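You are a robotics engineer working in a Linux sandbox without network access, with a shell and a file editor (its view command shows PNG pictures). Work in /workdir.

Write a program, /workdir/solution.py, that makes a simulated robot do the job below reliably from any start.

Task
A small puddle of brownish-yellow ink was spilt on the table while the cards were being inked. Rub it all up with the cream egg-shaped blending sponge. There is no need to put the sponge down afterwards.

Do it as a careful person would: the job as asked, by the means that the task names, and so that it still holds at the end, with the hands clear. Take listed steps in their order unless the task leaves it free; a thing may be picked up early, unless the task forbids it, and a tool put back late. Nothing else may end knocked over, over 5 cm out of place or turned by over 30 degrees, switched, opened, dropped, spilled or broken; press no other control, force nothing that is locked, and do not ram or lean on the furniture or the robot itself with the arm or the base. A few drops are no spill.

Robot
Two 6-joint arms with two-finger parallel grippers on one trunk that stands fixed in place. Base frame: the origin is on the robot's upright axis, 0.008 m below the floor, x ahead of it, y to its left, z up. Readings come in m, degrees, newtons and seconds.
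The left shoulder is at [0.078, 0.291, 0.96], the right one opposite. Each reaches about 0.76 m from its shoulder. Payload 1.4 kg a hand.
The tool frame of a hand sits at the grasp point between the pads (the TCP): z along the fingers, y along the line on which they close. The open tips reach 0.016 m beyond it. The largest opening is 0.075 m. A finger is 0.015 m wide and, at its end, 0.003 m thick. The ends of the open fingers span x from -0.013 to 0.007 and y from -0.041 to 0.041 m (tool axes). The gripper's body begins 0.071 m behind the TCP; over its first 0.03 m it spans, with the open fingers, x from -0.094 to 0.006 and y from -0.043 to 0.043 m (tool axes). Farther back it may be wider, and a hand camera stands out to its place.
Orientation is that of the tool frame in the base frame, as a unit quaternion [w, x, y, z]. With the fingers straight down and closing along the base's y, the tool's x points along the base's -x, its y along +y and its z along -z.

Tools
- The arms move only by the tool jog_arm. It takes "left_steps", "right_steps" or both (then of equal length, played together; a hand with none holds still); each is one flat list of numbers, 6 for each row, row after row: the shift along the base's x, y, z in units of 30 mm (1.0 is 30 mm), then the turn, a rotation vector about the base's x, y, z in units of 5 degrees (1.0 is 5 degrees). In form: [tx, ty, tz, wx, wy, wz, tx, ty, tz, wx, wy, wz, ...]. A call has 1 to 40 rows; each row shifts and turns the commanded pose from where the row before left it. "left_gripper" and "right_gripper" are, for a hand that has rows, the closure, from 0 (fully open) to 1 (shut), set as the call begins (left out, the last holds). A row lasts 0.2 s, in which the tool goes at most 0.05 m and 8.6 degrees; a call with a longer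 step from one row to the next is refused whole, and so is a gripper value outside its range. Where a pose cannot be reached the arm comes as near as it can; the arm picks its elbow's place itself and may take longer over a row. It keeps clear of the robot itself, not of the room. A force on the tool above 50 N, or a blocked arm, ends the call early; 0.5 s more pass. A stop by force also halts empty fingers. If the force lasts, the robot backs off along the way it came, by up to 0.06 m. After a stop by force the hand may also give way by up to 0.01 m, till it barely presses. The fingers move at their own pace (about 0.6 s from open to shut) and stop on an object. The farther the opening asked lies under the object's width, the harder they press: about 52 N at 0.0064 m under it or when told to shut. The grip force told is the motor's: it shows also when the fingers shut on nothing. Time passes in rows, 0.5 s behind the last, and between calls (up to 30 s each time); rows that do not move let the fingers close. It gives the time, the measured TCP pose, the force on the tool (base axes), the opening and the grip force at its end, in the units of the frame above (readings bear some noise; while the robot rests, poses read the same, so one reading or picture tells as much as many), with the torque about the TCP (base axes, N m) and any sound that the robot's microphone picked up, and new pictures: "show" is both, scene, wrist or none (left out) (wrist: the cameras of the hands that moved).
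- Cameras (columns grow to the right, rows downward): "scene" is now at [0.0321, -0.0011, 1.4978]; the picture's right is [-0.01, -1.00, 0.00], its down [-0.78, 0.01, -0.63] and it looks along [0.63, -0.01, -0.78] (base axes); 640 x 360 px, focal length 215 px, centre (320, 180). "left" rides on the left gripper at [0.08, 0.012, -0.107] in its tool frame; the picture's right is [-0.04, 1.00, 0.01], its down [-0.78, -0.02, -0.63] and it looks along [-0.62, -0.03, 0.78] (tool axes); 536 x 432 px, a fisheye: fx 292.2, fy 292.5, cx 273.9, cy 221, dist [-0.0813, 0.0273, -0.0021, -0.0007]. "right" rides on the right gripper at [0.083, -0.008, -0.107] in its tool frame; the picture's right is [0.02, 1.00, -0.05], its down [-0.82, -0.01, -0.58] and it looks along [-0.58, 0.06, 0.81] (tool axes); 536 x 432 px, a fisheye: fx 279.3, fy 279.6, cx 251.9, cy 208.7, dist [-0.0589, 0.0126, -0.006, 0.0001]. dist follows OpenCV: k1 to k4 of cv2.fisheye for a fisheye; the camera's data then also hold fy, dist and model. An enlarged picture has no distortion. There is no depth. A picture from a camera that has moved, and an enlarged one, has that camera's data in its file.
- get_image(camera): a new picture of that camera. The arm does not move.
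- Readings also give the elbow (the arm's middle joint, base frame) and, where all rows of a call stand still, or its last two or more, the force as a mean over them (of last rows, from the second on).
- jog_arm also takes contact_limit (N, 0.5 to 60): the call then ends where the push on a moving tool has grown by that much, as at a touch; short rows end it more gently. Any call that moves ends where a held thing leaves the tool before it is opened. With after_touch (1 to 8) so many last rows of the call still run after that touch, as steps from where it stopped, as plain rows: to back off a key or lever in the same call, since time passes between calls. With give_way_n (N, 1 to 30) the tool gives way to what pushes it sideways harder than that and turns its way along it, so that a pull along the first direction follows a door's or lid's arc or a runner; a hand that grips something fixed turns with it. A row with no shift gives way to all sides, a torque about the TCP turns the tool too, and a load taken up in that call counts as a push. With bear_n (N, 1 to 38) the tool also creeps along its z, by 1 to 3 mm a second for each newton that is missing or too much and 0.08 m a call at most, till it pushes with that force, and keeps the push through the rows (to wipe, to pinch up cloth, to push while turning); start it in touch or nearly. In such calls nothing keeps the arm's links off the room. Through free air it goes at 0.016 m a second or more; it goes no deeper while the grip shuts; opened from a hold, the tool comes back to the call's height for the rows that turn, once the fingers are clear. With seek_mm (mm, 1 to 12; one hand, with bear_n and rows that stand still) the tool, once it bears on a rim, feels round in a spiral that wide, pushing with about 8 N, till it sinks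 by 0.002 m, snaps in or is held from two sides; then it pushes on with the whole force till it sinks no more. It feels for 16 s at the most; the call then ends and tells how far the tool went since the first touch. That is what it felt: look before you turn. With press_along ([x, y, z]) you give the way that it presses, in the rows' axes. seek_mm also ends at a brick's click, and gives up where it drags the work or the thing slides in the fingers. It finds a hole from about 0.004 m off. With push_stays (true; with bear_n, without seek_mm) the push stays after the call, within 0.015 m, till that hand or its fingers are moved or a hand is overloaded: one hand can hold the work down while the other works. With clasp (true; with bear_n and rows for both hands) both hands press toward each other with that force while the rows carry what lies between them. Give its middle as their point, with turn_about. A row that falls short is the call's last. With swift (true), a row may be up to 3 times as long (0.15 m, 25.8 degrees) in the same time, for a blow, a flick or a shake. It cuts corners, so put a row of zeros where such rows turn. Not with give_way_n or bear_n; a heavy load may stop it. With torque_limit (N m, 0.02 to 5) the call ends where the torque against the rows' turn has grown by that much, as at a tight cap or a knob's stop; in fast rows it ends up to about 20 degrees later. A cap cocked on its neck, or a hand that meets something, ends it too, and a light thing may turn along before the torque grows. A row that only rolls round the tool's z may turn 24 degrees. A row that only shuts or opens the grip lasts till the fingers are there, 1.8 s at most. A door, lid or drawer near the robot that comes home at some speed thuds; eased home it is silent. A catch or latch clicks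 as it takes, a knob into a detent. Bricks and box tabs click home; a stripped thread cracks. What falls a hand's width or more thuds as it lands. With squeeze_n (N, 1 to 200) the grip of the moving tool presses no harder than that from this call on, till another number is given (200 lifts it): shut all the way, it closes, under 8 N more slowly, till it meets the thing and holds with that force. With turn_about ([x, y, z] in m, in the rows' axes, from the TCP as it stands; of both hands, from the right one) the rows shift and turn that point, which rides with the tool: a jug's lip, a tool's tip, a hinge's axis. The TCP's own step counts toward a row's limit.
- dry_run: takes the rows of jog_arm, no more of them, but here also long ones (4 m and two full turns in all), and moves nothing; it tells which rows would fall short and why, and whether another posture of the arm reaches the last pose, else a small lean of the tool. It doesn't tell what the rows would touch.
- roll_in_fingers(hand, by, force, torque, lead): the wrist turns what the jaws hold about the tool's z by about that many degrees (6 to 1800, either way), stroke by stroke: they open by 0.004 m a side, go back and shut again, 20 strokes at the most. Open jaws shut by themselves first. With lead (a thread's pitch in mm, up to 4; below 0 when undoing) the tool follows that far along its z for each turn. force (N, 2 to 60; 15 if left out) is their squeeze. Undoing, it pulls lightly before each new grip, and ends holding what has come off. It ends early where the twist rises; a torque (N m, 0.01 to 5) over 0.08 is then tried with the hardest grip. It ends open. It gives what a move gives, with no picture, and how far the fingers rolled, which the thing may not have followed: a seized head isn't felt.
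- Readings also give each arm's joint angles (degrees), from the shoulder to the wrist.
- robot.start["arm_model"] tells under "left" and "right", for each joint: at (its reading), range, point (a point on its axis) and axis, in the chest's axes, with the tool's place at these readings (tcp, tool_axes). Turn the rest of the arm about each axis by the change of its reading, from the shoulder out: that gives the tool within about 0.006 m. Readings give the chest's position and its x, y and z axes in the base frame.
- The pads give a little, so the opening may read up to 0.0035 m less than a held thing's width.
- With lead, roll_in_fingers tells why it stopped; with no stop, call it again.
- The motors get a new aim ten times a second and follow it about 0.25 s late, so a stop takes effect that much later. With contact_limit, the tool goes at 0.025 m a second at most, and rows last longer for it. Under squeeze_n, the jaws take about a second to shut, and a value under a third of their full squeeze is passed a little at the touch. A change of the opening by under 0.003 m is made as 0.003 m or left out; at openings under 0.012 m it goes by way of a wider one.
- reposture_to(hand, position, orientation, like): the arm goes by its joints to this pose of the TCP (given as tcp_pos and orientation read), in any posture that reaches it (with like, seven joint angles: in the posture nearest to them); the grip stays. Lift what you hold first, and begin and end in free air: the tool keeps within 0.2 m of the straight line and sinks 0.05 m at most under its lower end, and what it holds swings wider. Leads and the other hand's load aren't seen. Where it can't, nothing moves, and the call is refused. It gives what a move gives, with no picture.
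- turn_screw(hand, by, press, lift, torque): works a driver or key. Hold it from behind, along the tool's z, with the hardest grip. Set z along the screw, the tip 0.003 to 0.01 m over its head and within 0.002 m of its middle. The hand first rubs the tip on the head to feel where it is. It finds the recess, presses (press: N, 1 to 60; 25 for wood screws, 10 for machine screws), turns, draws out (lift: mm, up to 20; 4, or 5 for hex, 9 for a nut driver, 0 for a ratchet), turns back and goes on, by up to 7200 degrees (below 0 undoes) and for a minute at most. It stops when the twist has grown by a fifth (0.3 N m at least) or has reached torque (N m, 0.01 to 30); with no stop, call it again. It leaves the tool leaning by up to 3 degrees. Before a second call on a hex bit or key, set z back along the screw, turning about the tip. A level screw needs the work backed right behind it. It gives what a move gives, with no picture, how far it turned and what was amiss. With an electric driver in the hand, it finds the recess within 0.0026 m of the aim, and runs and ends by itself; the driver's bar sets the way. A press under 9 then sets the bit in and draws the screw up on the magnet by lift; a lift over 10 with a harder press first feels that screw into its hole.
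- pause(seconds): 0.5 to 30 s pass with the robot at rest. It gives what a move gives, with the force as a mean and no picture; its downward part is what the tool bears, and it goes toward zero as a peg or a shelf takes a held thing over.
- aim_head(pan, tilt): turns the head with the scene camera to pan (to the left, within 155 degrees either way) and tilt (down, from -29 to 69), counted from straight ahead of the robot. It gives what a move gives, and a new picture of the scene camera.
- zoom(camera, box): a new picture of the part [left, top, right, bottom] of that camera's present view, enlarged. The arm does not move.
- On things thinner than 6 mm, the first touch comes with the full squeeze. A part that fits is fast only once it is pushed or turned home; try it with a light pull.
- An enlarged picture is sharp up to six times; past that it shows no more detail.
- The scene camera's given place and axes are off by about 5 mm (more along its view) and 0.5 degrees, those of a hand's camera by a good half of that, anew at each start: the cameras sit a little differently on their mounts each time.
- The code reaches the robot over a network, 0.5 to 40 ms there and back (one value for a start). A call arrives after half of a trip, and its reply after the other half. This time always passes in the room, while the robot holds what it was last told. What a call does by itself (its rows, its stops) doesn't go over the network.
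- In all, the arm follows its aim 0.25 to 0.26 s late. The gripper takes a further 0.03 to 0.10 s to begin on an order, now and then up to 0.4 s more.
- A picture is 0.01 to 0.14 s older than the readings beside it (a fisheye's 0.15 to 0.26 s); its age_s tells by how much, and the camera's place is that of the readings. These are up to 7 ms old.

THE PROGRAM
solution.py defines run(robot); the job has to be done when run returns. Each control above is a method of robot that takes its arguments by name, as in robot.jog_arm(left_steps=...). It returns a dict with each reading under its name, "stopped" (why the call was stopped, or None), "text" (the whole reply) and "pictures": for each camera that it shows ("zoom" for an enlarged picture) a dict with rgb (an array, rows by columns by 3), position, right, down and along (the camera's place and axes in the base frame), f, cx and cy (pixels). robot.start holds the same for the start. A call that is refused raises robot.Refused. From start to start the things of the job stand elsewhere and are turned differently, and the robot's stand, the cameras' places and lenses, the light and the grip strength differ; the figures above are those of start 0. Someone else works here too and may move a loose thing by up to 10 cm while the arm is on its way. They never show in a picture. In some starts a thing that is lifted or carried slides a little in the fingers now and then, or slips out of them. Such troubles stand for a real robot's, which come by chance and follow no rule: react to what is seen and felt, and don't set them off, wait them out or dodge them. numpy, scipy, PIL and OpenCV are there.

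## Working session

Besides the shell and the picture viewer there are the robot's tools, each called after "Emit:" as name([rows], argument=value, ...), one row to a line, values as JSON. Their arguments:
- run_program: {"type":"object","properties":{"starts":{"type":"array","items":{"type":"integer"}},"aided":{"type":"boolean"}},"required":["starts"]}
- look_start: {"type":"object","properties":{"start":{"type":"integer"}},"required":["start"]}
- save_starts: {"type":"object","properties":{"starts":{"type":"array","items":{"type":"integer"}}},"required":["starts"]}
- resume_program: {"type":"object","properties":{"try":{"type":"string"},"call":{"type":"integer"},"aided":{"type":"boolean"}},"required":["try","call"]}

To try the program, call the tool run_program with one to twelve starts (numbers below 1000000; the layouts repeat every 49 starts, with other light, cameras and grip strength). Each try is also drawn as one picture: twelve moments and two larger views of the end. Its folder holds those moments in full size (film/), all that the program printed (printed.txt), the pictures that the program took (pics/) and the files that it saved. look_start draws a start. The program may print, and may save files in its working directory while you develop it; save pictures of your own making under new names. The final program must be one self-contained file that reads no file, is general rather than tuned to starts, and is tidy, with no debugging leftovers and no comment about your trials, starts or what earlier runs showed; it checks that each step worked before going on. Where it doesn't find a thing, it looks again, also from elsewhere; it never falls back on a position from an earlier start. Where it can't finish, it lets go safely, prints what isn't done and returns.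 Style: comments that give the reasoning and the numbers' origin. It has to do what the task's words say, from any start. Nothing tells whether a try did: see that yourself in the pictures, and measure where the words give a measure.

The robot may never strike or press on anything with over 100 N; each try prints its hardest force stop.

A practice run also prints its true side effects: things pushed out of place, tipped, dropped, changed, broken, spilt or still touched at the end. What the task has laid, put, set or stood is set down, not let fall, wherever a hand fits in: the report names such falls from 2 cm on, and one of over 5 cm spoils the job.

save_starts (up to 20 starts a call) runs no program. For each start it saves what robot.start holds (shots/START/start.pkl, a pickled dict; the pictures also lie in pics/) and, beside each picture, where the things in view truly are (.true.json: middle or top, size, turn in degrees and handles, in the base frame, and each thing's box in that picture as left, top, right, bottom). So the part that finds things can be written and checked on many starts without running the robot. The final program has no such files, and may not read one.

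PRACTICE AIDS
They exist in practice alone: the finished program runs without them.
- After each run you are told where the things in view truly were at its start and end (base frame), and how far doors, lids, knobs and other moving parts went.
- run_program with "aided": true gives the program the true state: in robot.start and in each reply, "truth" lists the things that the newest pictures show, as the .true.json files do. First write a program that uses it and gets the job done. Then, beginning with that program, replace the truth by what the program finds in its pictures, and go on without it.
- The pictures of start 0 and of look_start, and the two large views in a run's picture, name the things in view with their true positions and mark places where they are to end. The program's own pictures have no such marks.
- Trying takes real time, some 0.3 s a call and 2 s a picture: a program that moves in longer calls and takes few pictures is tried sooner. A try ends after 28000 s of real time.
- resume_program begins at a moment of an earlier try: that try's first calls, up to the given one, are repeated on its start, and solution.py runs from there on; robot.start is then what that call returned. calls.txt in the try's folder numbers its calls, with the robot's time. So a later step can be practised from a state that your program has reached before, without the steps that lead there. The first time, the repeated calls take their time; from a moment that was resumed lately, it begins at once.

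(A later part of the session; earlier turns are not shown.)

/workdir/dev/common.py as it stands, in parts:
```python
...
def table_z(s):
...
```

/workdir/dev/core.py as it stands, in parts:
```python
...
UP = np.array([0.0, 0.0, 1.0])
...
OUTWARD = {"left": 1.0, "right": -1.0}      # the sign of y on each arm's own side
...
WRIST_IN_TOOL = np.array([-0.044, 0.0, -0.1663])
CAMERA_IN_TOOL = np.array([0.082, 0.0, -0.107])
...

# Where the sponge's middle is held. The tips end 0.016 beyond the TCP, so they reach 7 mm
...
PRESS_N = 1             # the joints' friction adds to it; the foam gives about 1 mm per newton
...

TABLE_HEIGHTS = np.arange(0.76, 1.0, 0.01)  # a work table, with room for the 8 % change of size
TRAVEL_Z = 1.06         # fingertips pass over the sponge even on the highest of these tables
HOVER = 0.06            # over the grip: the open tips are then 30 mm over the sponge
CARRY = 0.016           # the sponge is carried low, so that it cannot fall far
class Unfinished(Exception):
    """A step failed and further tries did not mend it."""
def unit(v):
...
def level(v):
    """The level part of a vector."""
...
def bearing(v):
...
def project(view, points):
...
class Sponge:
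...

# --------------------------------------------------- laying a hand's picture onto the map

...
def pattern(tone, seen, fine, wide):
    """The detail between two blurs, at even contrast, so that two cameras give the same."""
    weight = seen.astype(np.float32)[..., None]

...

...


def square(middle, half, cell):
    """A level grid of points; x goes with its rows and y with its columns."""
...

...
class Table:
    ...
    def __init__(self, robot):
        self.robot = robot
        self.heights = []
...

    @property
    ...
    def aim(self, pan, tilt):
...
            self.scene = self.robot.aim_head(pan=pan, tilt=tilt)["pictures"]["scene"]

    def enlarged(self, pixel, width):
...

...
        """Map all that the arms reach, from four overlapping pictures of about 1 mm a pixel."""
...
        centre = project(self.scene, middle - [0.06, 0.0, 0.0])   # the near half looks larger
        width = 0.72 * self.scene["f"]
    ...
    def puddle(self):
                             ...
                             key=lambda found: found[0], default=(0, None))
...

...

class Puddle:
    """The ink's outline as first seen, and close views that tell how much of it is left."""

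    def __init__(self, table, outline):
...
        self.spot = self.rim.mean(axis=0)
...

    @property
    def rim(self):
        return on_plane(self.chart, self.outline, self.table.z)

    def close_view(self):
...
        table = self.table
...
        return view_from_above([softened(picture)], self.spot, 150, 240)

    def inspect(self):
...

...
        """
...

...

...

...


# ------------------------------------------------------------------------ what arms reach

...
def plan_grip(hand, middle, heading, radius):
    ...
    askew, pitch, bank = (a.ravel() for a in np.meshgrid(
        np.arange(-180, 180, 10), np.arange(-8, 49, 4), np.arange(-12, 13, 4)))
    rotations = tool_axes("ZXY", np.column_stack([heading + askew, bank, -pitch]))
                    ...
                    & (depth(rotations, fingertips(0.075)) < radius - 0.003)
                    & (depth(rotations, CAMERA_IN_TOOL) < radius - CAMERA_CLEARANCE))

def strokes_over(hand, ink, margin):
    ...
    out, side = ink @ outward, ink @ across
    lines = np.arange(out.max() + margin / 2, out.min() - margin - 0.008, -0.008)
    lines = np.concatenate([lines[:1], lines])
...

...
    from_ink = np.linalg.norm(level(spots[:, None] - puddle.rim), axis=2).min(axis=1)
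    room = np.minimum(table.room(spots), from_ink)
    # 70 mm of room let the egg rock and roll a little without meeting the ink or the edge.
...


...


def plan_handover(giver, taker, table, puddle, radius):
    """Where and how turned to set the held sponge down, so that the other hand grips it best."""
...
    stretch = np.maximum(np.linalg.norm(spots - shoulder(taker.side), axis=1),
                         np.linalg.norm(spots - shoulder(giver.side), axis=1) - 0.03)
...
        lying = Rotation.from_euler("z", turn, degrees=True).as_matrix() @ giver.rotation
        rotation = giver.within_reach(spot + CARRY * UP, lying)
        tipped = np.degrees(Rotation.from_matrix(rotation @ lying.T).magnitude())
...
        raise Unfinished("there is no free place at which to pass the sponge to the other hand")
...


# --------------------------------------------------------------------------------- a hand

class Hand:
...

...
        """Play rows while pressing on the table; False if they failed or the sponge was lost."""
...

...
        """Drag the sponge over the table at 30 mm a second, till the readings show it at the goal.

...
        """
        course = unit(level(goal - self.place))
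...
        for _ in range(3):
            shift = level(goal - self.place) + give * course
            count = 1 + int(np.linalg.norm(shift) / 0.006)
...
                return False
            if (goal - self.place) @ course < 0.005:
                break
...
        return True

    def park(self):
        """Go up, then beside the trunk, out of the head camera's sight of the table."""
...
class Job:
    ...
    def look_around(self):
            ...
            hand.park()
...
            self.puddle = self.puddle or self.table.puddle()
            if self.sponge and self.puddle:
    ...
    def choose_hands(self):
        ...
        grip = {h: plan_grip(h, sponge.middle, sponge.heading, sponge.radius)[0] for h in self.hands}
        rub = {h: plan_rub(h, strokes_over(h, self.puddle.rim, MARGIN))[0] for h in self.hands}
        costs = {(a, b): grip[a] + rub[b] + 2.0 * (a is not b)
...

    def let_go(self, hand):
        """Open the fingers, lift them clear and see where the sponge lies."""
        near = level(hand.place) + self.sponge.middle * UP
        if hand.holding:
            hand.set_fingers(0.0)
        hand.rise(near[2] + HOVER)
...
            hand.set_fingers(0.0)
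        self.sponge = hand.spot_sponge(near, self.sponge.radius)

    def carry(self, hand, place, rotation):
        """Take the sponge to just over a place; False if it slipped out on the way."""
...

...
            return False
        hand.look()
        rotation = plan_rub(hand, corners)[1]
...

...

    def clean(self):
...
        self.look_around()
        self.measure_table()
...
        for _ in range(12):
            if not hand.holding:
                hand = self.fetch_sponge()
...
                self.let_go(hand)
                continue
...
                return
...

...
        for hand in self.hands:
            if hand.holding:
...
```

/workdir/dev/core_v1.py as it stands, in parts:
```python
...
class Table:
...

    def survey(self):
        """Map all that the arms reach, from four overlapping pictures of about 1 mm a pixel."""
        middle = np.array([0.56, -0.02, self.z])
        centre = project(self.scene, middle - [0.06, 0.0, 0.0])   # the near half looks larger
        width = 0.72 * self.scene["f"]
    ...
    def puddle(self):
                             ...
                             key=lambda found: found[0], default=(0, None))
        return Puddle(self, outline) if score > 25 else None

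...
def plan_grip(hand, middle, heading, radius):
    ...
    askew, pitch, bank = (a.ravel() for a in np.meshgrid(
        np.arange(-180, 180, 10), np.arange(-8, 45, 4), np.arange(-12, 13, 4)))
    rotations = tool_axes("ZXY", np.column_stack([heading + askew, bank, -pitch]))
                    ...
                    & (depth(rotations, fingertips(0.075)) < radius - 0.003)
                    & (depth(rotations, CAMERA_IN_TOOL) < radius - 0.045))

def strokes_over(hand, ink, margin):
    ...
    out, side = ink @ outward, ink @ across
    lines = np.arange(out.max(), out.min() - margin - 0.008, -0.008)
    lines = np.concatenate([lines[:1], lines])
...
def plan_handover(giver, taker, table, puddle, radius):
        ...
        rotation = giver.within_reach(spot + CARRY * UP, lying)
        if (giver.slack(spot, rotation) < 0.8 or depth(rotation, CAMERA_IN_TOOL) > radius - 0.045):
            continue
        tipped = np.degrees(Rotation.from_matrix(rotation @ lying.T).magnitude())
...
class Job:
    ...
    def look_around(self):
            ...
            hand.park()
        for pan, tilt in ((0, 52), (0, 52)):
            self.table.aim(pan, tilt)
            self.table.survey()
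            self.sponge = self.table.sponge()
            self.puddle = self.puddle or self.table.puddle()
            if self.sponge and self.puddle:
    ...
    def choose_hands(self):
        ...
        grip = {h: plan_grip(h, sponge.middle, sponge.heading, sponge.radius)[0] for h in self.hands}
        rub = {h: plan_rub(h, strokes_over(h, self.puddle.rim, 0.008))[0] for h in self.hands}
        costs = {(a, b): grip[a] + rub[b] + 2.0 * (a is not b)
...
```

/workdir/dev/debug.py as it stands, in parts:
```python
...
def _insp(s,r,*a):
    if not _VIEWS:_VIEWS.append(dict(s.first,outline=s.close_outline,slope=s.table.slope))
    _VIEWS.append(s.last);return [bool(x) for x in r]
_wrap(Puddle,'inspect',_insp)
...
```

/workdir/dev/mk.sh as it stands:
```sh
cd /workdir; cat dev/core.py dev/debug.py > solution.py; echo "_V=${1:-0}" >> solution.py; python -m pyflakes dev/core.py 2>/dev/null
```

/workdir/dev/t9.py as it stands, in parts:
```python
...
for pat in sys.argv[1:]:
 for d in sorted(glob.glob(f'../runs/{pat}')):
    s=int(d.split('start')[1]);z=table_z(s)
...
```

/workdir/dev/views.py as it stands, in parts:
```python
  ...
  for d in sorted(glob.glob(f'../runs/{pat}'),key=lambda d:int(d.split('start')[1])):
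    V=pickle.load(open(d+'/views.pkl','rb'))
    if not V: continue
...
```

View /workdir/dev/a.png

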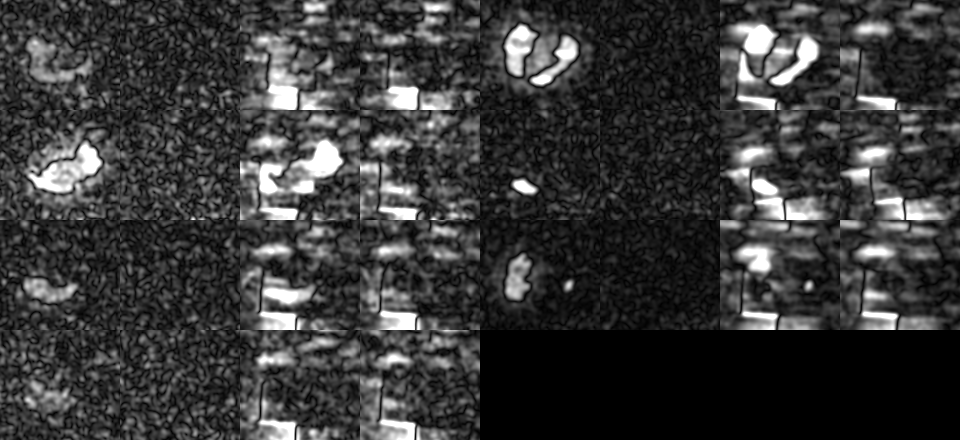

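View /workdir/runs/011_start21/film.png

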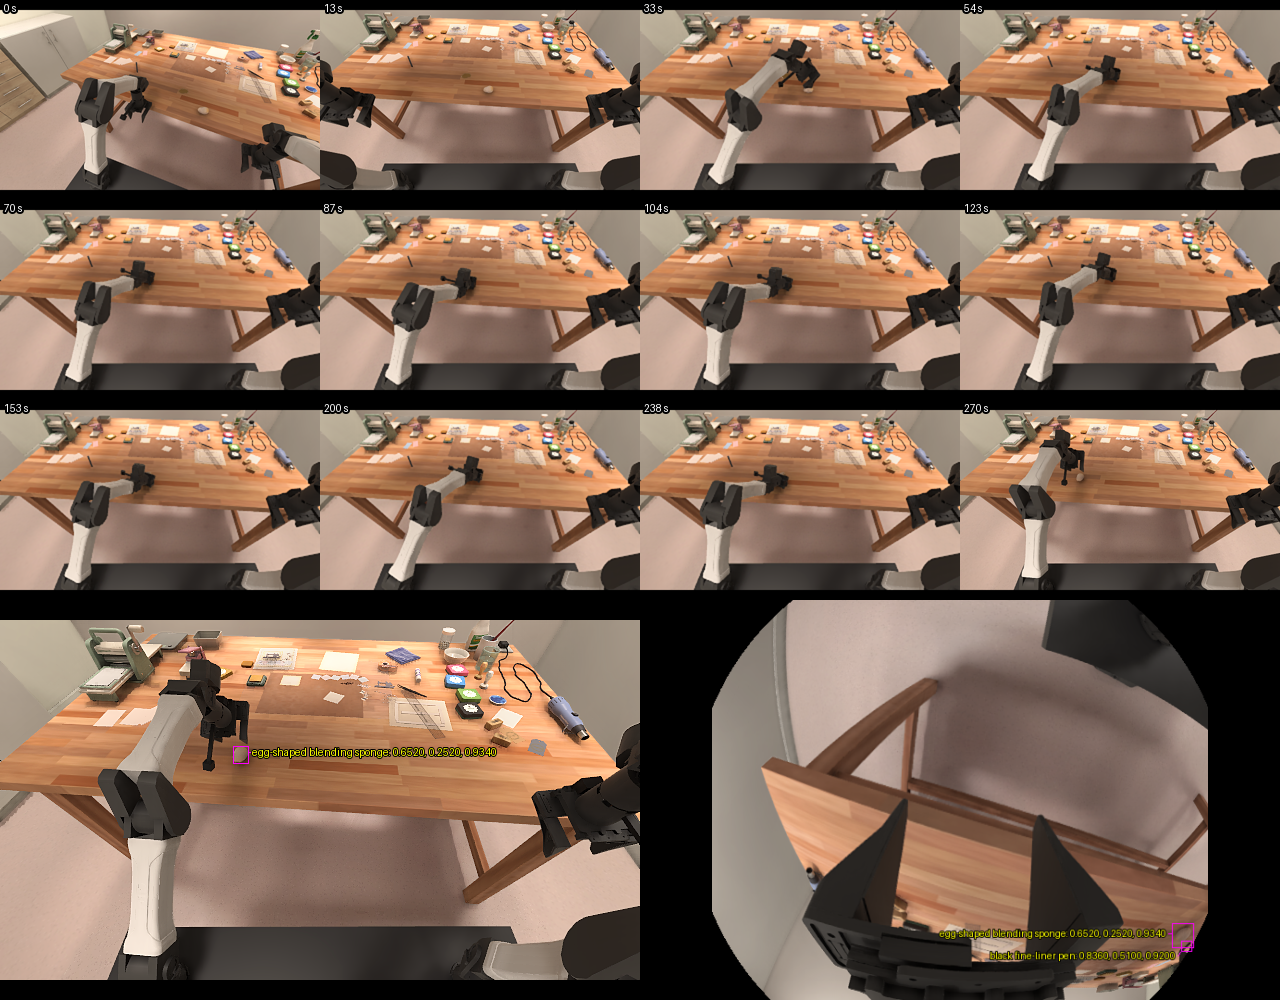

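```bash
cd /workdir/dev; cp core.py core_v1.py; python - <<'E'
s=open('core.py').read()

# ---- Table: aims
s=s.replace('''        self.robot = robot
        self.heights = []
''','''        self.robot = robot
        self.heights = []
        self.aimed = self.scene = None
        self.chart = self.tone = self.slope = self.contrast = None
''')
s=s.replace('''        self.scene = self.robot.aim_head(pan=pan, tilt=tilt)["pictures"]["scene"]
''','''        if self.aimed != (pan, tilt):
            self.aimed = (pan, tilt)
            self.scene = self.robot.aim_head(pan=pan, tilt=tilt)["pictures"]["scene"]
''')
s=s.replace('''    def survey(self):
        """Map all that the arms reach, from four overlapping pictures of about 1 mm a pixel."""
        middle = np.array([0.56, -0.02, self.z])
''','''    def survey(self, pan, tilt):
        """Map all that the arms reach, from four overlapping pictures of about 1 mm a pixel."""
        self.aim(pan, tilt)
        middle = np.array([0.56, 0.56 * np.sin(np.radians(pan)), self.z])
''')
s=s.replace('''        return Puddle(self, outline) if score > 25 else None''','''        # A clean, winding rim round an even colour scores 55 to 115; wood and tools under 25.
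        return Puddle(self, outline) if score > 27 else None''')

# ---- Puddle
a=s.index("class Puddle:");b=s.index("# ------------------------------------------------------------------------ what arms reach")
s=s[:a]+'''class Puddle:
    """The ink's outline as first seen, and close views that tell how much of it is left."""

    def __init__(self, table, outline):
        self.table, self.chart, self.aimed, self.outline = table, table.chart, table.aimed, outline
        self.spot = self.rim.mean(axis=0)
        self.first = self.last = self.close_view()
        self.close_outline = project(self.first, self.rim)

    @property
    def rim(self):
        return on_plane(self.chart, self.outline, self.table.z)

    def close_view(self):
        """Always taken with the same aim of the head, so that the views match pixel by pixel."""
        table = self.table
        table.aim(*self.aimed)
        picture = table.enlarged(project(table.scene, self.spot), 0.45 * table.scene["f"])
        return view_from_above([softened(picture)], self.spot, 150, 240)

    def inspect(self):
        """Whether ink still stands somewhere, and whether any has gone since the last look.

        The last film is too faint to tell from the grain, but its going shows plainly.
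        """
        previous, self.last = self.last, self.close_view()
        first, before, now = (tones(view["rgb"], 2.0) for view in (self.first, previous, self.last))
        outline = self.close_outline
        inside = filled(now, outline, -4)

        def wood_round(image):
            return np.median(band(image, outline, 6, 16), axis=0)

        ink = np.linalg.norm(np.median(first[inside], axis=0) - wood_round(first))
        faded = np.linalg.norm(now - first - wood_round(now - first), axis=2)
        standing = np.sum(faded[inside] < 0.25 * ink) > 10      # square millimetres

        change = now - before
        change -= cv2.GaussianBlur(change, (0, 0), 15)          # the arm's soft shade is no ink
        noise = np.cov(change[~filled(now, outline, 10)].T) + 1e-6 * np.eye(3)
        near = change[filled(now, outline, 6)]
        sigmas = np.sqrt(np.sum(near @ np.linalg.inv(noise) * near, axis=1))
        return standing, np.sum(sigmas > 5) > 10


'''+s[b:]

# ---- plans
s=s.replace("np.arange(-8, 45, 4)","np.arange(-8, 49, 4)").replace("(depth(rotations, CAMERA_IN_TOOL) < radius - 0.045))","(depth(rotations, CAMERA_IN_TOOL) < radius - CAMERA_CLEARANCE))")
s=s.replace('''        if (giver.slack(spot, rotation) < 0.8 or depth(rotation, CAMERA_IN_TOOL) > radius - 0.045):''','''        if (giver.slack(spot, rotation) < 0.8
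                or depth(rotation, CAMERA_IN_TOOL) > radius - CAMERA_CLEARANCE + 0.008):''')
s=s.replace("CAMERA_IN_TOOL = np.array([0.082, 0.0, -0.107])\n","CAMERA_IN_TOOL = np.array([0.082, 0.0, -0.107])\nCAMERA_CLEARANCE = 0.04                     # it hangs under a hand that leans outward\n")
s=s.replace("lines = np.arange(out.max(), out.min()","lines = np.arange(out.max() + margin / 2, out.min()")
a=s.index("def plan_handover");b=s.index("# --------------------------------------------------------------------------------- a hand")
s=s[:a]+'''def resting_spots(table, puddle, middle, radius):
    """Places round `middle` at which the sponge could lie, and the cost of each one's crowding."""
    spots = square(level(middle) + (table.z + radius) * UP, 0.18, 0.02).reshape(-1, 3)
    from_ink = np.linalg.norm(level(spots[:, None] - puddle.rim), axis=2).min(axis=1)
    room = np.minimum(table.room(spots), from_ink)
    # 70 mm of room let the egg rock and roll a little without meeting the ink or the edge.
    return spots, 5 * np.maximum(0.07 - room, 0) - 0.1 * room


def plan_aside(hand, table, puddle, radius):
    """A free place 16 cm to the arm's own side of the ink, where the arm does not hide it."""
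    wanted = puddle.rim.mean(axis=0) + [-0.04, 0.16 * OUTWARD[hand.side], radius]
    spots, crowding = resting_spots(table, puddle, wanted, radius)
    hiding = 5 * np.maximum((wanted - spots)[:, 1] * OUTWARD[hand.side], 0)
    spot = spots[np.argmin(np.linalg.norm(spots - wanted, axis=1) + crowding + hiding)]
    return spot, tool_axes("z", bearing(spot - shoulder(hand.side)))


def plan_handover(giver, taker, table, puddle, radius):
    """Where and how turned to set the held sponge down, so that the other hand grips it best."""
    spots, crowding = resting_spots(table, puddle, np.array([0.5, 0.0, 0.0]), radius)
    stretch = np.maximum(np.linalg.norm(spots - shoulder(taker.side), axis=1),
                         np.linalg.norm(spots - shoulder(giver.side), axis=1) - 0.03)
    best_spots = spots[np.argsort(np.maximum(stretch, 0.45) + crowding)[:3]]
    options = []
    for spot, turn in itertools.product(best_spots, range(-180, 180, 20)):
        lying = Rotation.from_euler("z", turn, degrees=True).as_matrix() @ giver.rotation
        rotation = giver.within_reach(spot + CARRY * UP, lying)
        tipped = np.degrees(Rotation.from_matrix(rotation @ lying.T).magnitude())
        camera_clear = tipped < 1 or depth(rotation, CAMERA_IN_TOOL) < radius - CAMERA_CLEARANCE
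        if camera_clear and giver.slack(spot, rotation) >= 0.8:
            grip = plan_grip(taker, spot, bearing(rotation[:, 1]) + 90, radius)[0]
            options.append((grip + (tipped / 15) ** 2 + (turn / 200) ** 2, spot, rotation))
    if not options:
        raise Unfinished("there is no free place at which to pass the sponge to the other hand")
    return min(options, key=lambda option: option[0])[1:]


'''+s[b:]

# ---- Hand
a=s.index("    def bear(self");b=s.index("    def park(self)")
s=s[:a]+'''    def bear(self, shifts, turns=None):
        """Play rows while pressing on the table; False if they failed or the sponge was lost."""
        return self.jog(shifts, turns, bear_n=PRESS_N, press_along=[0, 0, -1]) and self.holding

    def drag(self, goal, rotation, give):
        """Drag the sponge over the table at 30 mm a second, till the readings show it at the goal.

        The soft arm takes up about `give` of the command before the sponge follows. The load
        also bends the wrist flatter, so it is righted by 2 degrees a stroke, which is what the
        next, nearer stroke frees of the arm's reach.
        """
        course = unit(level(goal - self.place))
        bent = Rotation.from_matrix(self.rotation @ rotation.T).as_rotvec(degrees=True) @ course
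        turn = -np.clip(bent, -2, 2) * course
        for _ in range(3):
            shift = level(goal - self.place) + give * course
            count = 1 + int(np.linalg.norm(shift) / 0.006)
            if not self.bear(np.tile(shift / count, (count, 1)), np.tile(turn / count, (count, 1))):
                return False
            if (goal - self.place) @ course < 0.005:
                break
            give, turn = 0.003, np.zeros(3)
        return True

'''+s[b:]

# ---- Job
s=s.replace('''        for pan, tilt in ((0, 52), (0, 52)):
            self.table.aim(pan, tilt)
            self.table.survey()
''','''        for pan, tilt in ((0, 52), (-14, 46), (14, 46), (0, 60)):
            self.table.survey(pan, tilt)
''')
s=s.replace('''            self.sponge = self.table.sponge()
            self.puddle =''','''            self.sponge = self.sponge or self.table.sponge()
            self.puddle =''')
a=s.index("    def let_go(self");b=s.index("    def carry(self")
s=s[:a]+'''    def let_go(self, hand):
        """Open the fingers, lift them clear and see where the sponge lies."""
        near = level(hand.place) + self.sponge.middle * UP
        if hand.holding:
            hand.set_fingers(0.0)
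        hand.rise(near[2] + HOVER)
        if hand.closure:        # empty fingers open up here, where they cannot push it away
            hand.set_fingers(0.0)
        self.sponge = hand.spot_sponge(near, self.sponge.radius)

'''+s[b:]
a=s.index("    def rub(self")
s=s[:a]+'''    def rub(self, hand, margin):
        """One round of strokes over the whole puddle; False if it was cut short."""
        corners = strokes_over(hand, self.puddle.rim, margin)
        middle = self.puddle.rim.mean(axis=0)
        if not self.carry(hand, middle, plan_rub(hand, corners)[1]):
            return False
        hand.look()
        rotation = plan_rub(hand, corners)[1]
        # The sponge trails the command by about 20 mm, so turning back takes up twice that.
        return (hand.settle(middle + (self.sponge.radius + 0.004) * UP, rotation, 0.005)
                and hand.holding and hand.bear(np.zeros((8, 3)))
                and hand.drag(corners[0], rotation, 0.0)
                and all(hand.drag(corner, rotation, 0.04) for corner in corners[1:]))

    def aside(self, hand):
        return plan_aside(hand, self.table, self.puddle, self.sponge.radius)

    def clean(self):
        """Rub till no ink stands and a whole round has found nothing more to take up."""
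        self.look_around()
        self.measure_table()
        hand, margin = self.fetch_sponge(), MARGIN
        for _ in range(12):
            if not hand.holding:
                hand = self.fetch_sponge()
            whole_round = self.rub(hand, margin)
            if not self.carry(hand, *self.aside(hand)):
                self.let_go(hand)
                continue
            standing, lessened = self.puddle.inspect()
            if whole_round and not standing and not lessened:
                return
            if standing and not lessened:       # the sponge misses it: grip anew and rub wider
                margin = 2 * MARGIN
                self.set_down(hand, *self.aside(hand))
        raise Unfinished("some ink may be left on the table")

    def clear_hands(self):
        """Lay the sponge down if it is held, and take both hands away from the table."""
        for hand in self.hands:
            if hand.holding:
                self.set_down(hand, *self.aside(hand))
            hand.park()


def run(robot):
    job = Job(robot)
    for step in (job.clean, job.clear_hands):
        try:
            step()
        except (Unfinished, robot.Refused) as reason:
            print("Not done:", reason)
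'''
s=s.replace("self.puddle.rim, 0.008","self.puddle.rim, MARGIN")
s=s.replace("\n\nTABLE_HEIGHTS =","\nMARGIN = 0.008          # rubbed beyond the traced outline, which runs up to 4 mm inside the rim\n\nTABLE_HEIGHTS =")
open('core.py','w').write(s)
d=open('debug.py').read()
d=d.replace("dict(s.before,outline=project(s.before,s.rim)","dict(s.first,outline=s.close_outline").replace("return len(r[0]),r[1:]","return [bool(x) for x in r]")
open('debug.py','w').write(d)
E
cat > t10.py <<'E'
from common import *
import sys,types
src=open('core.py').read().replace("        return standing, np.sum(sigmas > 5) > 10","        return 'st %d (%.2f) ch %d (%.1f)'%(np.sum(faded[inside] < 0.25 * ink),faded[inside].min()/ink,np.sum(sigmas > 5),sigmas.max())")
C=types.ModuleType('C');exec(src,C.__dict__)
for pat in sys.argv[1:]:
  for d in sorted(glob.glob(f'../runs/{pat}')):
    V=pickle.load(open(d+'/views.pkl','rb'))
    if len(V)<2: continue
    P=C.Puddle.__new__(C.Puddle);P.first=P.last=V[0];P.close_outline=V[0]['outline'];it=iter(V[1:]);P.close_view=lambda:next(it)
    print(d[8:],' | '.join(P.inspect() for _ in V[1:]))
E
python t10.py '008*' '01[01]*'; sh mk.sh 0
```

```text
008_start0 st 0 (0.30) ch 3 (5.1) | st 0 (0.43) ch 910 (9.6) | st 0 (0.44) ch 6 (5.6)
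008_start1 st 0 (0.85) ch 3519 (36.0) | st 0 (0.78) ch 2105 (15.1) | st 0 (0.78) ch 0 (4.2)
010_start2 st 0 (0.80) ch 3074 (19.5) | st 0 (0.81) ch 1535 (9.8) | st 0 (0.78) ch 0 (4.4)
011_start16 st 0 (0.87) ch 3649 (20.8) | st 0 (0.89) ch 231 (13.8) | st 0 (0.87) ch 0 (3.3)
011_start21 st 0 (0.77) ch 3213 (40.8) | st 0 (0.85) ch 646 (8.8) | st 0 (0.84) ch 0 (3.7)
011_start25 st 0 (0.92) ch 3433 (20.8) | st 0 (0.90) ch 851 (12.2) | st 0 (0.91) ch 0 (3.4)
011_start3 st 0 (0.85) ch 3263 (15.7) | st 0 (0.85) ch 22 (5.9) | st 0 (0.85) ch 0 (3.8)
```

```bash
cd /workdir/dev; python - <<'E'
s=open('core.py').read()
a=s.index("        change = now - before\n");b=s.index("# ------------------------------------------------------------------------ what arms reach")
s=s[:a]+'''        if previous is self.first:
            return standing, faded[inside].max() > 0.5 * ink
        return standing, changed_area(now - before, filled(now, outline, 6)) > 10


'''+s[b:]
s=s.replace('''# --------------------------------------------------- laying a hand's''','''def mean_nearby(values, mask, blur):
    """A blur that draws on the masked pixels alone."""
    weight = mask.astype(np.float32)
    return (cv2.GaussianBlur(values * weight[..., None], (0, 0), blur)
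            / (cv2.GaussianBlur(weight, (0, 0), blur)[..., None] + 1e-4))


def changed_area(change, zone):
    """The number of a zone's pixels that changed by over 5.5 sigma of the noise outside it."""
    change = change - mean_nearby(change, ~zone, 20)        # the arm's soft shade is no ink
    size = np.linalg.norm(change, axis=2)
    quiet = ~zone & (size <= np.percentile(size[~zone], 80))
    weights = np.linalg.inv(np.cov(change[quiet].T) + 1e-6 * np.eye(3))
    sigmas = np.sqrt(np.sum(change @ weights * change, axis=2))
    # The median length of three-channel noise is 1.54 sigma.
    return np.sum(sigmas[zone] > 5.5 * np.median(sigmas[~zone]) / 1.54)


# --------------------------------------------------- laying a hand's''')
a=s.index("    weight = seen.astype(np.float32)[..., None]");b=s.index("def square(")
s=s[:a]+'''    detail = mean_nearby(tone, seen, fine) - mean_nearby(tone, seen, wide)
    power = mean_nearby(detail ** 2, seen, wide).sum(axis=2, keepdims=True)
    return seen[..., None] * detail / np.sqrt(power + 1e-4)


'''+s[b:]
open('core.py','w').write(s)
t=open('t10.py').read().split('\n')
t[2]="""src=open('core.py').read().replace("filled(now, outline, 6)) > 10","filled(now, outline, 6))")"""
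t='\n'.join(t).replace("P.inspect() for","str([int(x) for x in P.inspect()]) for")
open('t10.py','w').write(t)
E
python t10.py '008*' '01[01]*'; sh mk.sh 0; python - <<'E'
import sys;sys.path.insert(0,'/workdir/dev')
from common import *
import core as C,time
np.set_printoptions(precision=2,suppress=True)
M=pickle.load(open('/workdir/dev/maps.pkl','rb'))
class R: pass
for s,m in list(M.items())[::2]:
    r=R();r.start=pickle.load(open(f'/workdir/shots/{s}/start.pkl','rb'))
    J=C.Job(r);T=J.table;T.chart=m;T.tone=C.tones(m['rgb']);T.slope=C.grain_slope(T.tone);T.contrast=T.tone-C.bare_wood(T.tone,T.slope);T.heights=[table_z(s)]
    o=max(C.ink_candidates(T.tone,T.contrast,T.slope),key=lambda x:x[0])[1];P=R();P.rim=C.on_plane(m,o,T.z)
    a=[C.plan_aside(h,T,P,.02)[0] for h in J.hands]
    print(s,[(x-P.rim.mean(0))[:2] for x in a],T.room(np.array(a)))
E
```

```text
008_start0 [0, 1] | [0, 1469] | [0, 0]
008_start1 [0, 1] | [0, 2324] | [0, 0]
010_start2 [0, 1] | [0, 1933] | [0, 0]
011_start16 [0, 1] | [0, 285] | [0, 0]
011_start21 [0, 1] | [0, 856] | [0, 0]
011_start25 [0, 1] | [0, 1069] | [0, 0]
011_start3 [0, 1] | [0, 397] | [0, 0]
0 [array([-0.04,  0.16]), array([-0.02, -0.2 ])] [0.16 0.07]
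2 [array([-0.04,  0.16]), array([ 0.06, -0.16])] [0.19 0.08]
4 [array([-0.04,  0.16]), array([-0.04, -0.18])] [0.18 0.07]
6 [array([-0.04,  0.16]), array([-0.06, -0.16])] [0.14 0.07]
8 [array([-0.04,  0.16]), array([-0.  , -0.16])] [0.15 0.07]
10 [array([-0.04,  0.16]), array([-0.06, -0.16])] [0.14 0.07]
12 [array([-0.04,  0.16]), array([-0.06, -0.22])] [0.17 0.07]
16 [array([-0.04,  0.16]), array([-0.04, -0.16])] [0.18 0.11]
21 [array([-0.04,  0.16]), array([-0.02, -0.16])] [0.18 0.07]
25 [array([-0.04,  0.16]), array([-0.04, -0.16])] [0.14 0.1 ]
31 [array([-0.04,  0.16]), array([-0.04, -0.16])] [0.14 0.08]
33 [array([-0.04,  0.16]), array([-0.04, -0.16])] [0.14 0.09]
```

Emit:
run_program(starts=[62,63,66,68,69,71,73,75], aided=true)

```text
start 62: the program ran to its end; ended at 253 s after 119 calls; force stops 0; side effects: none; picture: runs/012_start62/film.png
truly, at the start (base frame, m): egg-shaped blending sponge middle [0.492, -0.237, 0.914]; hello stamp middle [0.547, -0.616, 0.907], turned -98.0 degrees; brown powdered gift tag middle [0.599, -0.661, 0.894], turned -95.0 degrees; thanks stamp middle [0.654, -0.577, 0.907], turned -76.0 degrees
truly, at the end (base frame, m): egg-shaped blending sponge middle [0.527, 0.237, 0.914]; hello stamp middle [0.547, -0.616, 0.907], turned -98.0 degrees
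truly, parts that move: tweezers arm turns from 3 (shut) to 0 (open) degrees: 2.6 at the start, 2.6 to 2.6 on the way, 2.6 at the end

start 63: the program ran to its end; ended at 254 s after 104 calls; force stops 0; side effects: none; picture: runs/012_start63/film.png
truly, at the start (base frame, m): egg-shaped blending sponge middle [0.474, -0.113, 0.864]; hello stamp middle [0.541, -0.561, 0.857], turned -53.0 degrees; black fine-liner pen middle [0.697, 0.422, 0.85], turned -96.0 degrees; foam-taped card layer middle [0.7, -0.41, 0.847], turned -99.0 degrees; white twine middle [0.716, -0.277, 0.848]; clear piercing ruler middle [0.7, -0.419, 0.849], turned -170.0 degrees; thanks stamp middle [0.611, -0.567, 0.857], turned -98.0 degrees; fine-liner cap middle [0.75, 0.416, 0.851], turned -96.0 degrees; oblong card blank middle [0.733, 0.505, 0.846], turned -86.0 degrees; brown powdered gift tag middle [0.5, -0.686, 0.846], turned -99.0 degrees; blue thread bobbin middle [0.79, -0.23, 0.848], turned -134.0 degrees; oblong card blank middle [0.698, 0.58, 0.846], turned -99.0 degrees; black ink pad lid middle [0.692, -0.595, 0.86], turned -107.0 degrees; black ink pad middle [0.692, -0.595, 0.854], turned -107.0 degrees; pink thread bobbin middle [0.814, -0.238, 0.848], turned -81.0 degrees; tweezers arm middle [0.797, -0.447, 0.852], turned to 2.6 degrees (shut 3.0, open 0.0)
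truly, at the end (base frame, m): egg-shaped blending sponge middle [0.428, -0.18, 0.863]; hello stamp middle [0.541, -0.561, 0.857], turned -53.0 degrees; brown powdered gift tag middle [0.5, -0.686, 0.846], turned -99.0 degrees; thanks stamp middle [0.611, -0.567, 0.857], turned -98.0 degrees
truly, parts that move: tweezers arm turns from 3 (shut) to 0 (open) degrees: 2.6 at the start, 2.6 to 2.6 on the way, 2.6 at the end

start 66: the program ran to its end; ended at 278 s after 111 calls; force stops 0; side effects: none; picture: runs/012_start66/film.png
truly, at the start (base frame, m): egg-shaped blending sponge middle [0.583, -0.165, 0.881]; black fine-liner pen middle [0.64, 0.524, 0.867], turned -87.0 degrees; hello stamp middle [0.603, -0.579, 0.874], turned -123.0 degrees; fine-liner cap middle [0.695, 0.526, 0.868], turned -87.0 degrees; foam-taped card layer middle [0.772, -0.317, 0.864], turned -90.0 degrees; oblong card blank middle [0.632, 0.597, 0.862], turned -83.0 degrees; clear piercing ruler middle [0.774, -0.326, 0.866], turned -161.0 degrees; thanks stamp middle [0.701, -0.544, 0.874], turned -84.0 degrees; black ink pad lid middle [0.783, -0.495, 0.877], turned -119.0 degrees; black ink pad middle [0.783, -0.495, 0.871], turned -119.0 degrees; oblong card blank middle [0.617, 0.684, 0.862], turned -90.0 degrees; brown powdered gift tag middle [0.693, -0.639, 0.862], turned -137.0 degrees
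truly, at the end (base frame, m): egg-shaped blending sponge middle [0.475, 0.25, 0.881]; hello stamp middle [0.603, -0.579, 0.874], turned -123.0 degrees; black fine-liner pen middle [0.64, 0.524, 0.867], turned -87.0 degrees
truly, parts that move: tweezers arm turns from 3 (shut) to 0 (open) degrees: 2.6 at the start, 2.6 to 2.6 on the way, 2.6 at the end

start 68: the program ran to its end; ended at 262 s after 101 calls; force stops 0; side effects: none; picture: runs/012_start68/film.png
truly, at the start (base frame, m): egg-shaped blending sponge middle [0.418, -0.077, 0.836]; hello stamp middle [0.6, -0.521, 0.83], turned -62.0 degrees; grey powdered gift tag middle [0.622, -0.61, 0.818], turned -115.0 degrees
truly, at the end (base frame, m): egg-shaped blending sponge middle [0.487, 0.289, 0.836]; hello stamp middle [0.6, -0.521, 0.83], turned -62.0 degrees

start 69: the program ran to its end; ended at 271 s after 101 calls; force stops 0; side effects: none; picture: runs/012_start69/film.png
truly, at the start (base frame, m): egg-shaped blending sponge middle [0.526, 0.027, 0.846]
truly, at the end (base frame, m): egg-shaped blending sponge middle [0.506, 0.301, 0.846]; black fine-liner pen middle [0.623, 0.506, 0.833], turned -30.0 degrees

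start 71: the program ran to its end; ended at 226 s after 100 calls; force stops 0; side effects: none; picture: runs/012_start71/film.png
truly, at the start (base frame, m): egg-shaped blending sponge middle [0.43, -0.1, 0.929]; hello stamp middle [0.515, -0.643, 0.922], turned -144.0 degrees; black fine-liner pen middle [0.693, 0.49, 0.915], turned -106.0 degrees; thanks stamp middle [0.647, -0.605, 0.922], turned -76.0 degrees
truly, at the end (base frame, m): egg-shaped blending sponge middle [0.474, 0.218, 0.929]; hello stamp middle [0.515, -0.643, 0.922], turned -144.0 degrees; thanks stamp middle [0.647, -0.605, 0.922], turned -76.0 degrees

start 73: the program ran to its end; ended at 272 s after 120 calls; force stops 0; side effects: none; picture: runs/012_start73/film.png
truly, at the start (base frame, m): egg-shaped blending sponge middle [0.534, -0.077, 0.877]; hello stamp middle [0.641, -0.552, 0.871], turned -90.0 degrees; oblong card blank middle [0.691, 0.538, 0.859], turned -99.0 degrees; black fine-liner pen middle [0.773, 0.44, 0.864], turned -63.0 degrees; foam-taped card layer middle [0.798, -0.358, 0.86], turned -95.0 degrees; clear piercing ruler middle [0.799, -0.368, 0.862], turned -166.0 degrees; thanks stamp middle [0.702, -0.575, 0.871], turned -97.0 degrees; brown powdered gift tag middle [0.629, -0.655, 0.859], turned -128.0 degrees
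truly, at the end (base frame, m): egg-shaped blending sponge middle [0.535, 0.224, 0.877]

start 75: the program ran to its end; ended at 227 s after 95 calls; force stops 0; side effects: none; picture: runs/012_start75/film.png
truly, at the start (base frame, m): egg-shaped blending sponge middle [0.567, 0.059, 0.873]; hello stamp middle [0.663, -0.443, 0.867], turned -39.0 degrees; thanks stamp middle [0.731, -0.432, 0.867], turned -87.0 degrees; brown powdered gift tag middle [0.683, -0.523, 0.855], turned -88.0 degrees; black fine-liner pen middle [0.637, 0.624, 0.86], turned -111.0 degrees; foam-taped card layer middle [0.809, -0.248, 0.856], turned -91.0 degrees; clear piercing ruler middle [0.811, -0.258, 0.859], turned -162.0 degrees; fine-liner cap middle [0.687, 0.603, 0.861], turned -111.0 degrees; grey powdered gift tag middle [0.708, -0.588, 0.855], turned -56.0 degrees; oblong card blank middle [0.696, 0.609, 0.855], turned -56.0 degrees; black ink pad lid middle [0.812, -0.447, 0.869], turned -80.0 degrees; black ink pad middle [0.812, -0.447, 0.863], turned -80.0 degrees
truly, at the end (base frame, m): egg-shaped blending sponge middle [0.515, 0.326, 0.873]
```

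```bash
cd /workdir/dev; cat > sm.py <<'E'
import sys,glob,re
for d in sorted(glob.glob(f'../runs/{sys.argv[1]}'),key=lambda d:int(d.split('start')[1])):
    o=[]
    for l in open(d+'/dbg.txt'):
        w=l.split()
        if not w: continue
        g=lambda k:w[w.index(k)+1]
        if w[0]=='!!': o.append('\n   '+l.strip()[:170]+'\n')
        elif w[2]=='look' and w[3]=='FAIL': o.append(w[0]+'LOOKFAIL')
        elif w[2]=='spot_sponge' and w[3]=='None': o.append(w[0]+'UNSEEN')
        elif w[2] in('sponge','puddle'): o.append(w[2][0].upper()+('-NONE' if w[3]=='None' else ''))
        elif w[2]=='set_fingers': o.append('%s%s(h%s,l%s,w%.0f)'%('open' if float(g('w'))>.07 else 'shut',w[3][0].upper(),g('h'),g('lean'),float(g('w'))*1000))
        elif w[2]=='pick_up' and w[3]!='True': o.append(w[0]+'PICKFAIL')
        elif w[2]=='rub': o.append('rub%s(tip%s,l%s,r%s,w%.0f)'%('' if w[3]=='True' else 'FAIL'+w[0],g('tip'),g('lean'),g('roll'),float(g('w'))*1000))
        elif w[2]=='inspect': o.append('I'+w[3][1]+w[4][0])
    print(d.split('start')[1]+':',*o)
E
python sm.py '012*'; python views.py '012*'
```

```text
62: S P shutR(h27.0,l1,w8) openR(h19.5,l4,w75) shutL(h18.8,l8,w9) rub(tip2.3,l33,r-6,w9) IFT rub(tip1.6,l33,r-7,w9) IFT rub(tip2.4,l33,r-7,w9) IFF openL(h18.2,l8,w74)
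63: S P shutR(h16.3,l0,w7) rub(tip0.1,l27,r-2,w8) IFT rub(tip0.2,l27,r-2,w8) IFT rub(tip0.4,l26,r-2,w8) IFF openR(h17.4,l0,w75)
66: S P shutR(h18.9,l24,w6) openR(h21.1,l25,w75) shutL(h17.6,l0,w7) rub(tip-0.2,l9,r-92,w8) IFT rub(tip2.2,l9,r-78,w8) IFT rub(tip2.4,l9,r-78,w8) IFF openL(h15.7,l1,w75)
68: S P shutL(h17.4,l12,w7) rub(tip1.7,l9,r-92,w7) IFT rub(tip1.4,l10,r-92,w7) IFT rub(tip2.8,l9,r-92,w7) IFF openL(h18.3,l1,w75)
69: S P shutL(h17.9,l19,w8) rub(tip1.7,l12,r-92,w8) IFT rub(tip0.5,l12,r-92,w8) IFT rub(tip1.4,l12,r-92,w8) IFF openL(h16.7,l1,w75)
71: S P shutL(h32.4,l25,w6) rub(tip11.9,l27,r-3,w6) IFT rub(tip12.4,l27,r-5,w6) IFT rub(tip12.0,l27,r-4,w6) IFF openL(h27.6,l2,w75)
73: S P shutR(h17.6,l20,w8) openR(h21.2,l20,w75) shutL(h17.5,l0,w7) rub(tip0.6,l30,r-4,w7) IFT rub(tip1.6,l30,r-4,w7) IFT rub(tip1.1,l30,r-4,w7) IFF openL(h13.9,l4,w75)
75: S P shutL(h15.1,l32,w8) rub(tip0.9,l24,r-6,w8) IFT rub(tip1.5,l24,r-6,w8) IFT rub(tip1.5,l24,r-6,w8) IFF openL(h19.7,l2,w75)
```

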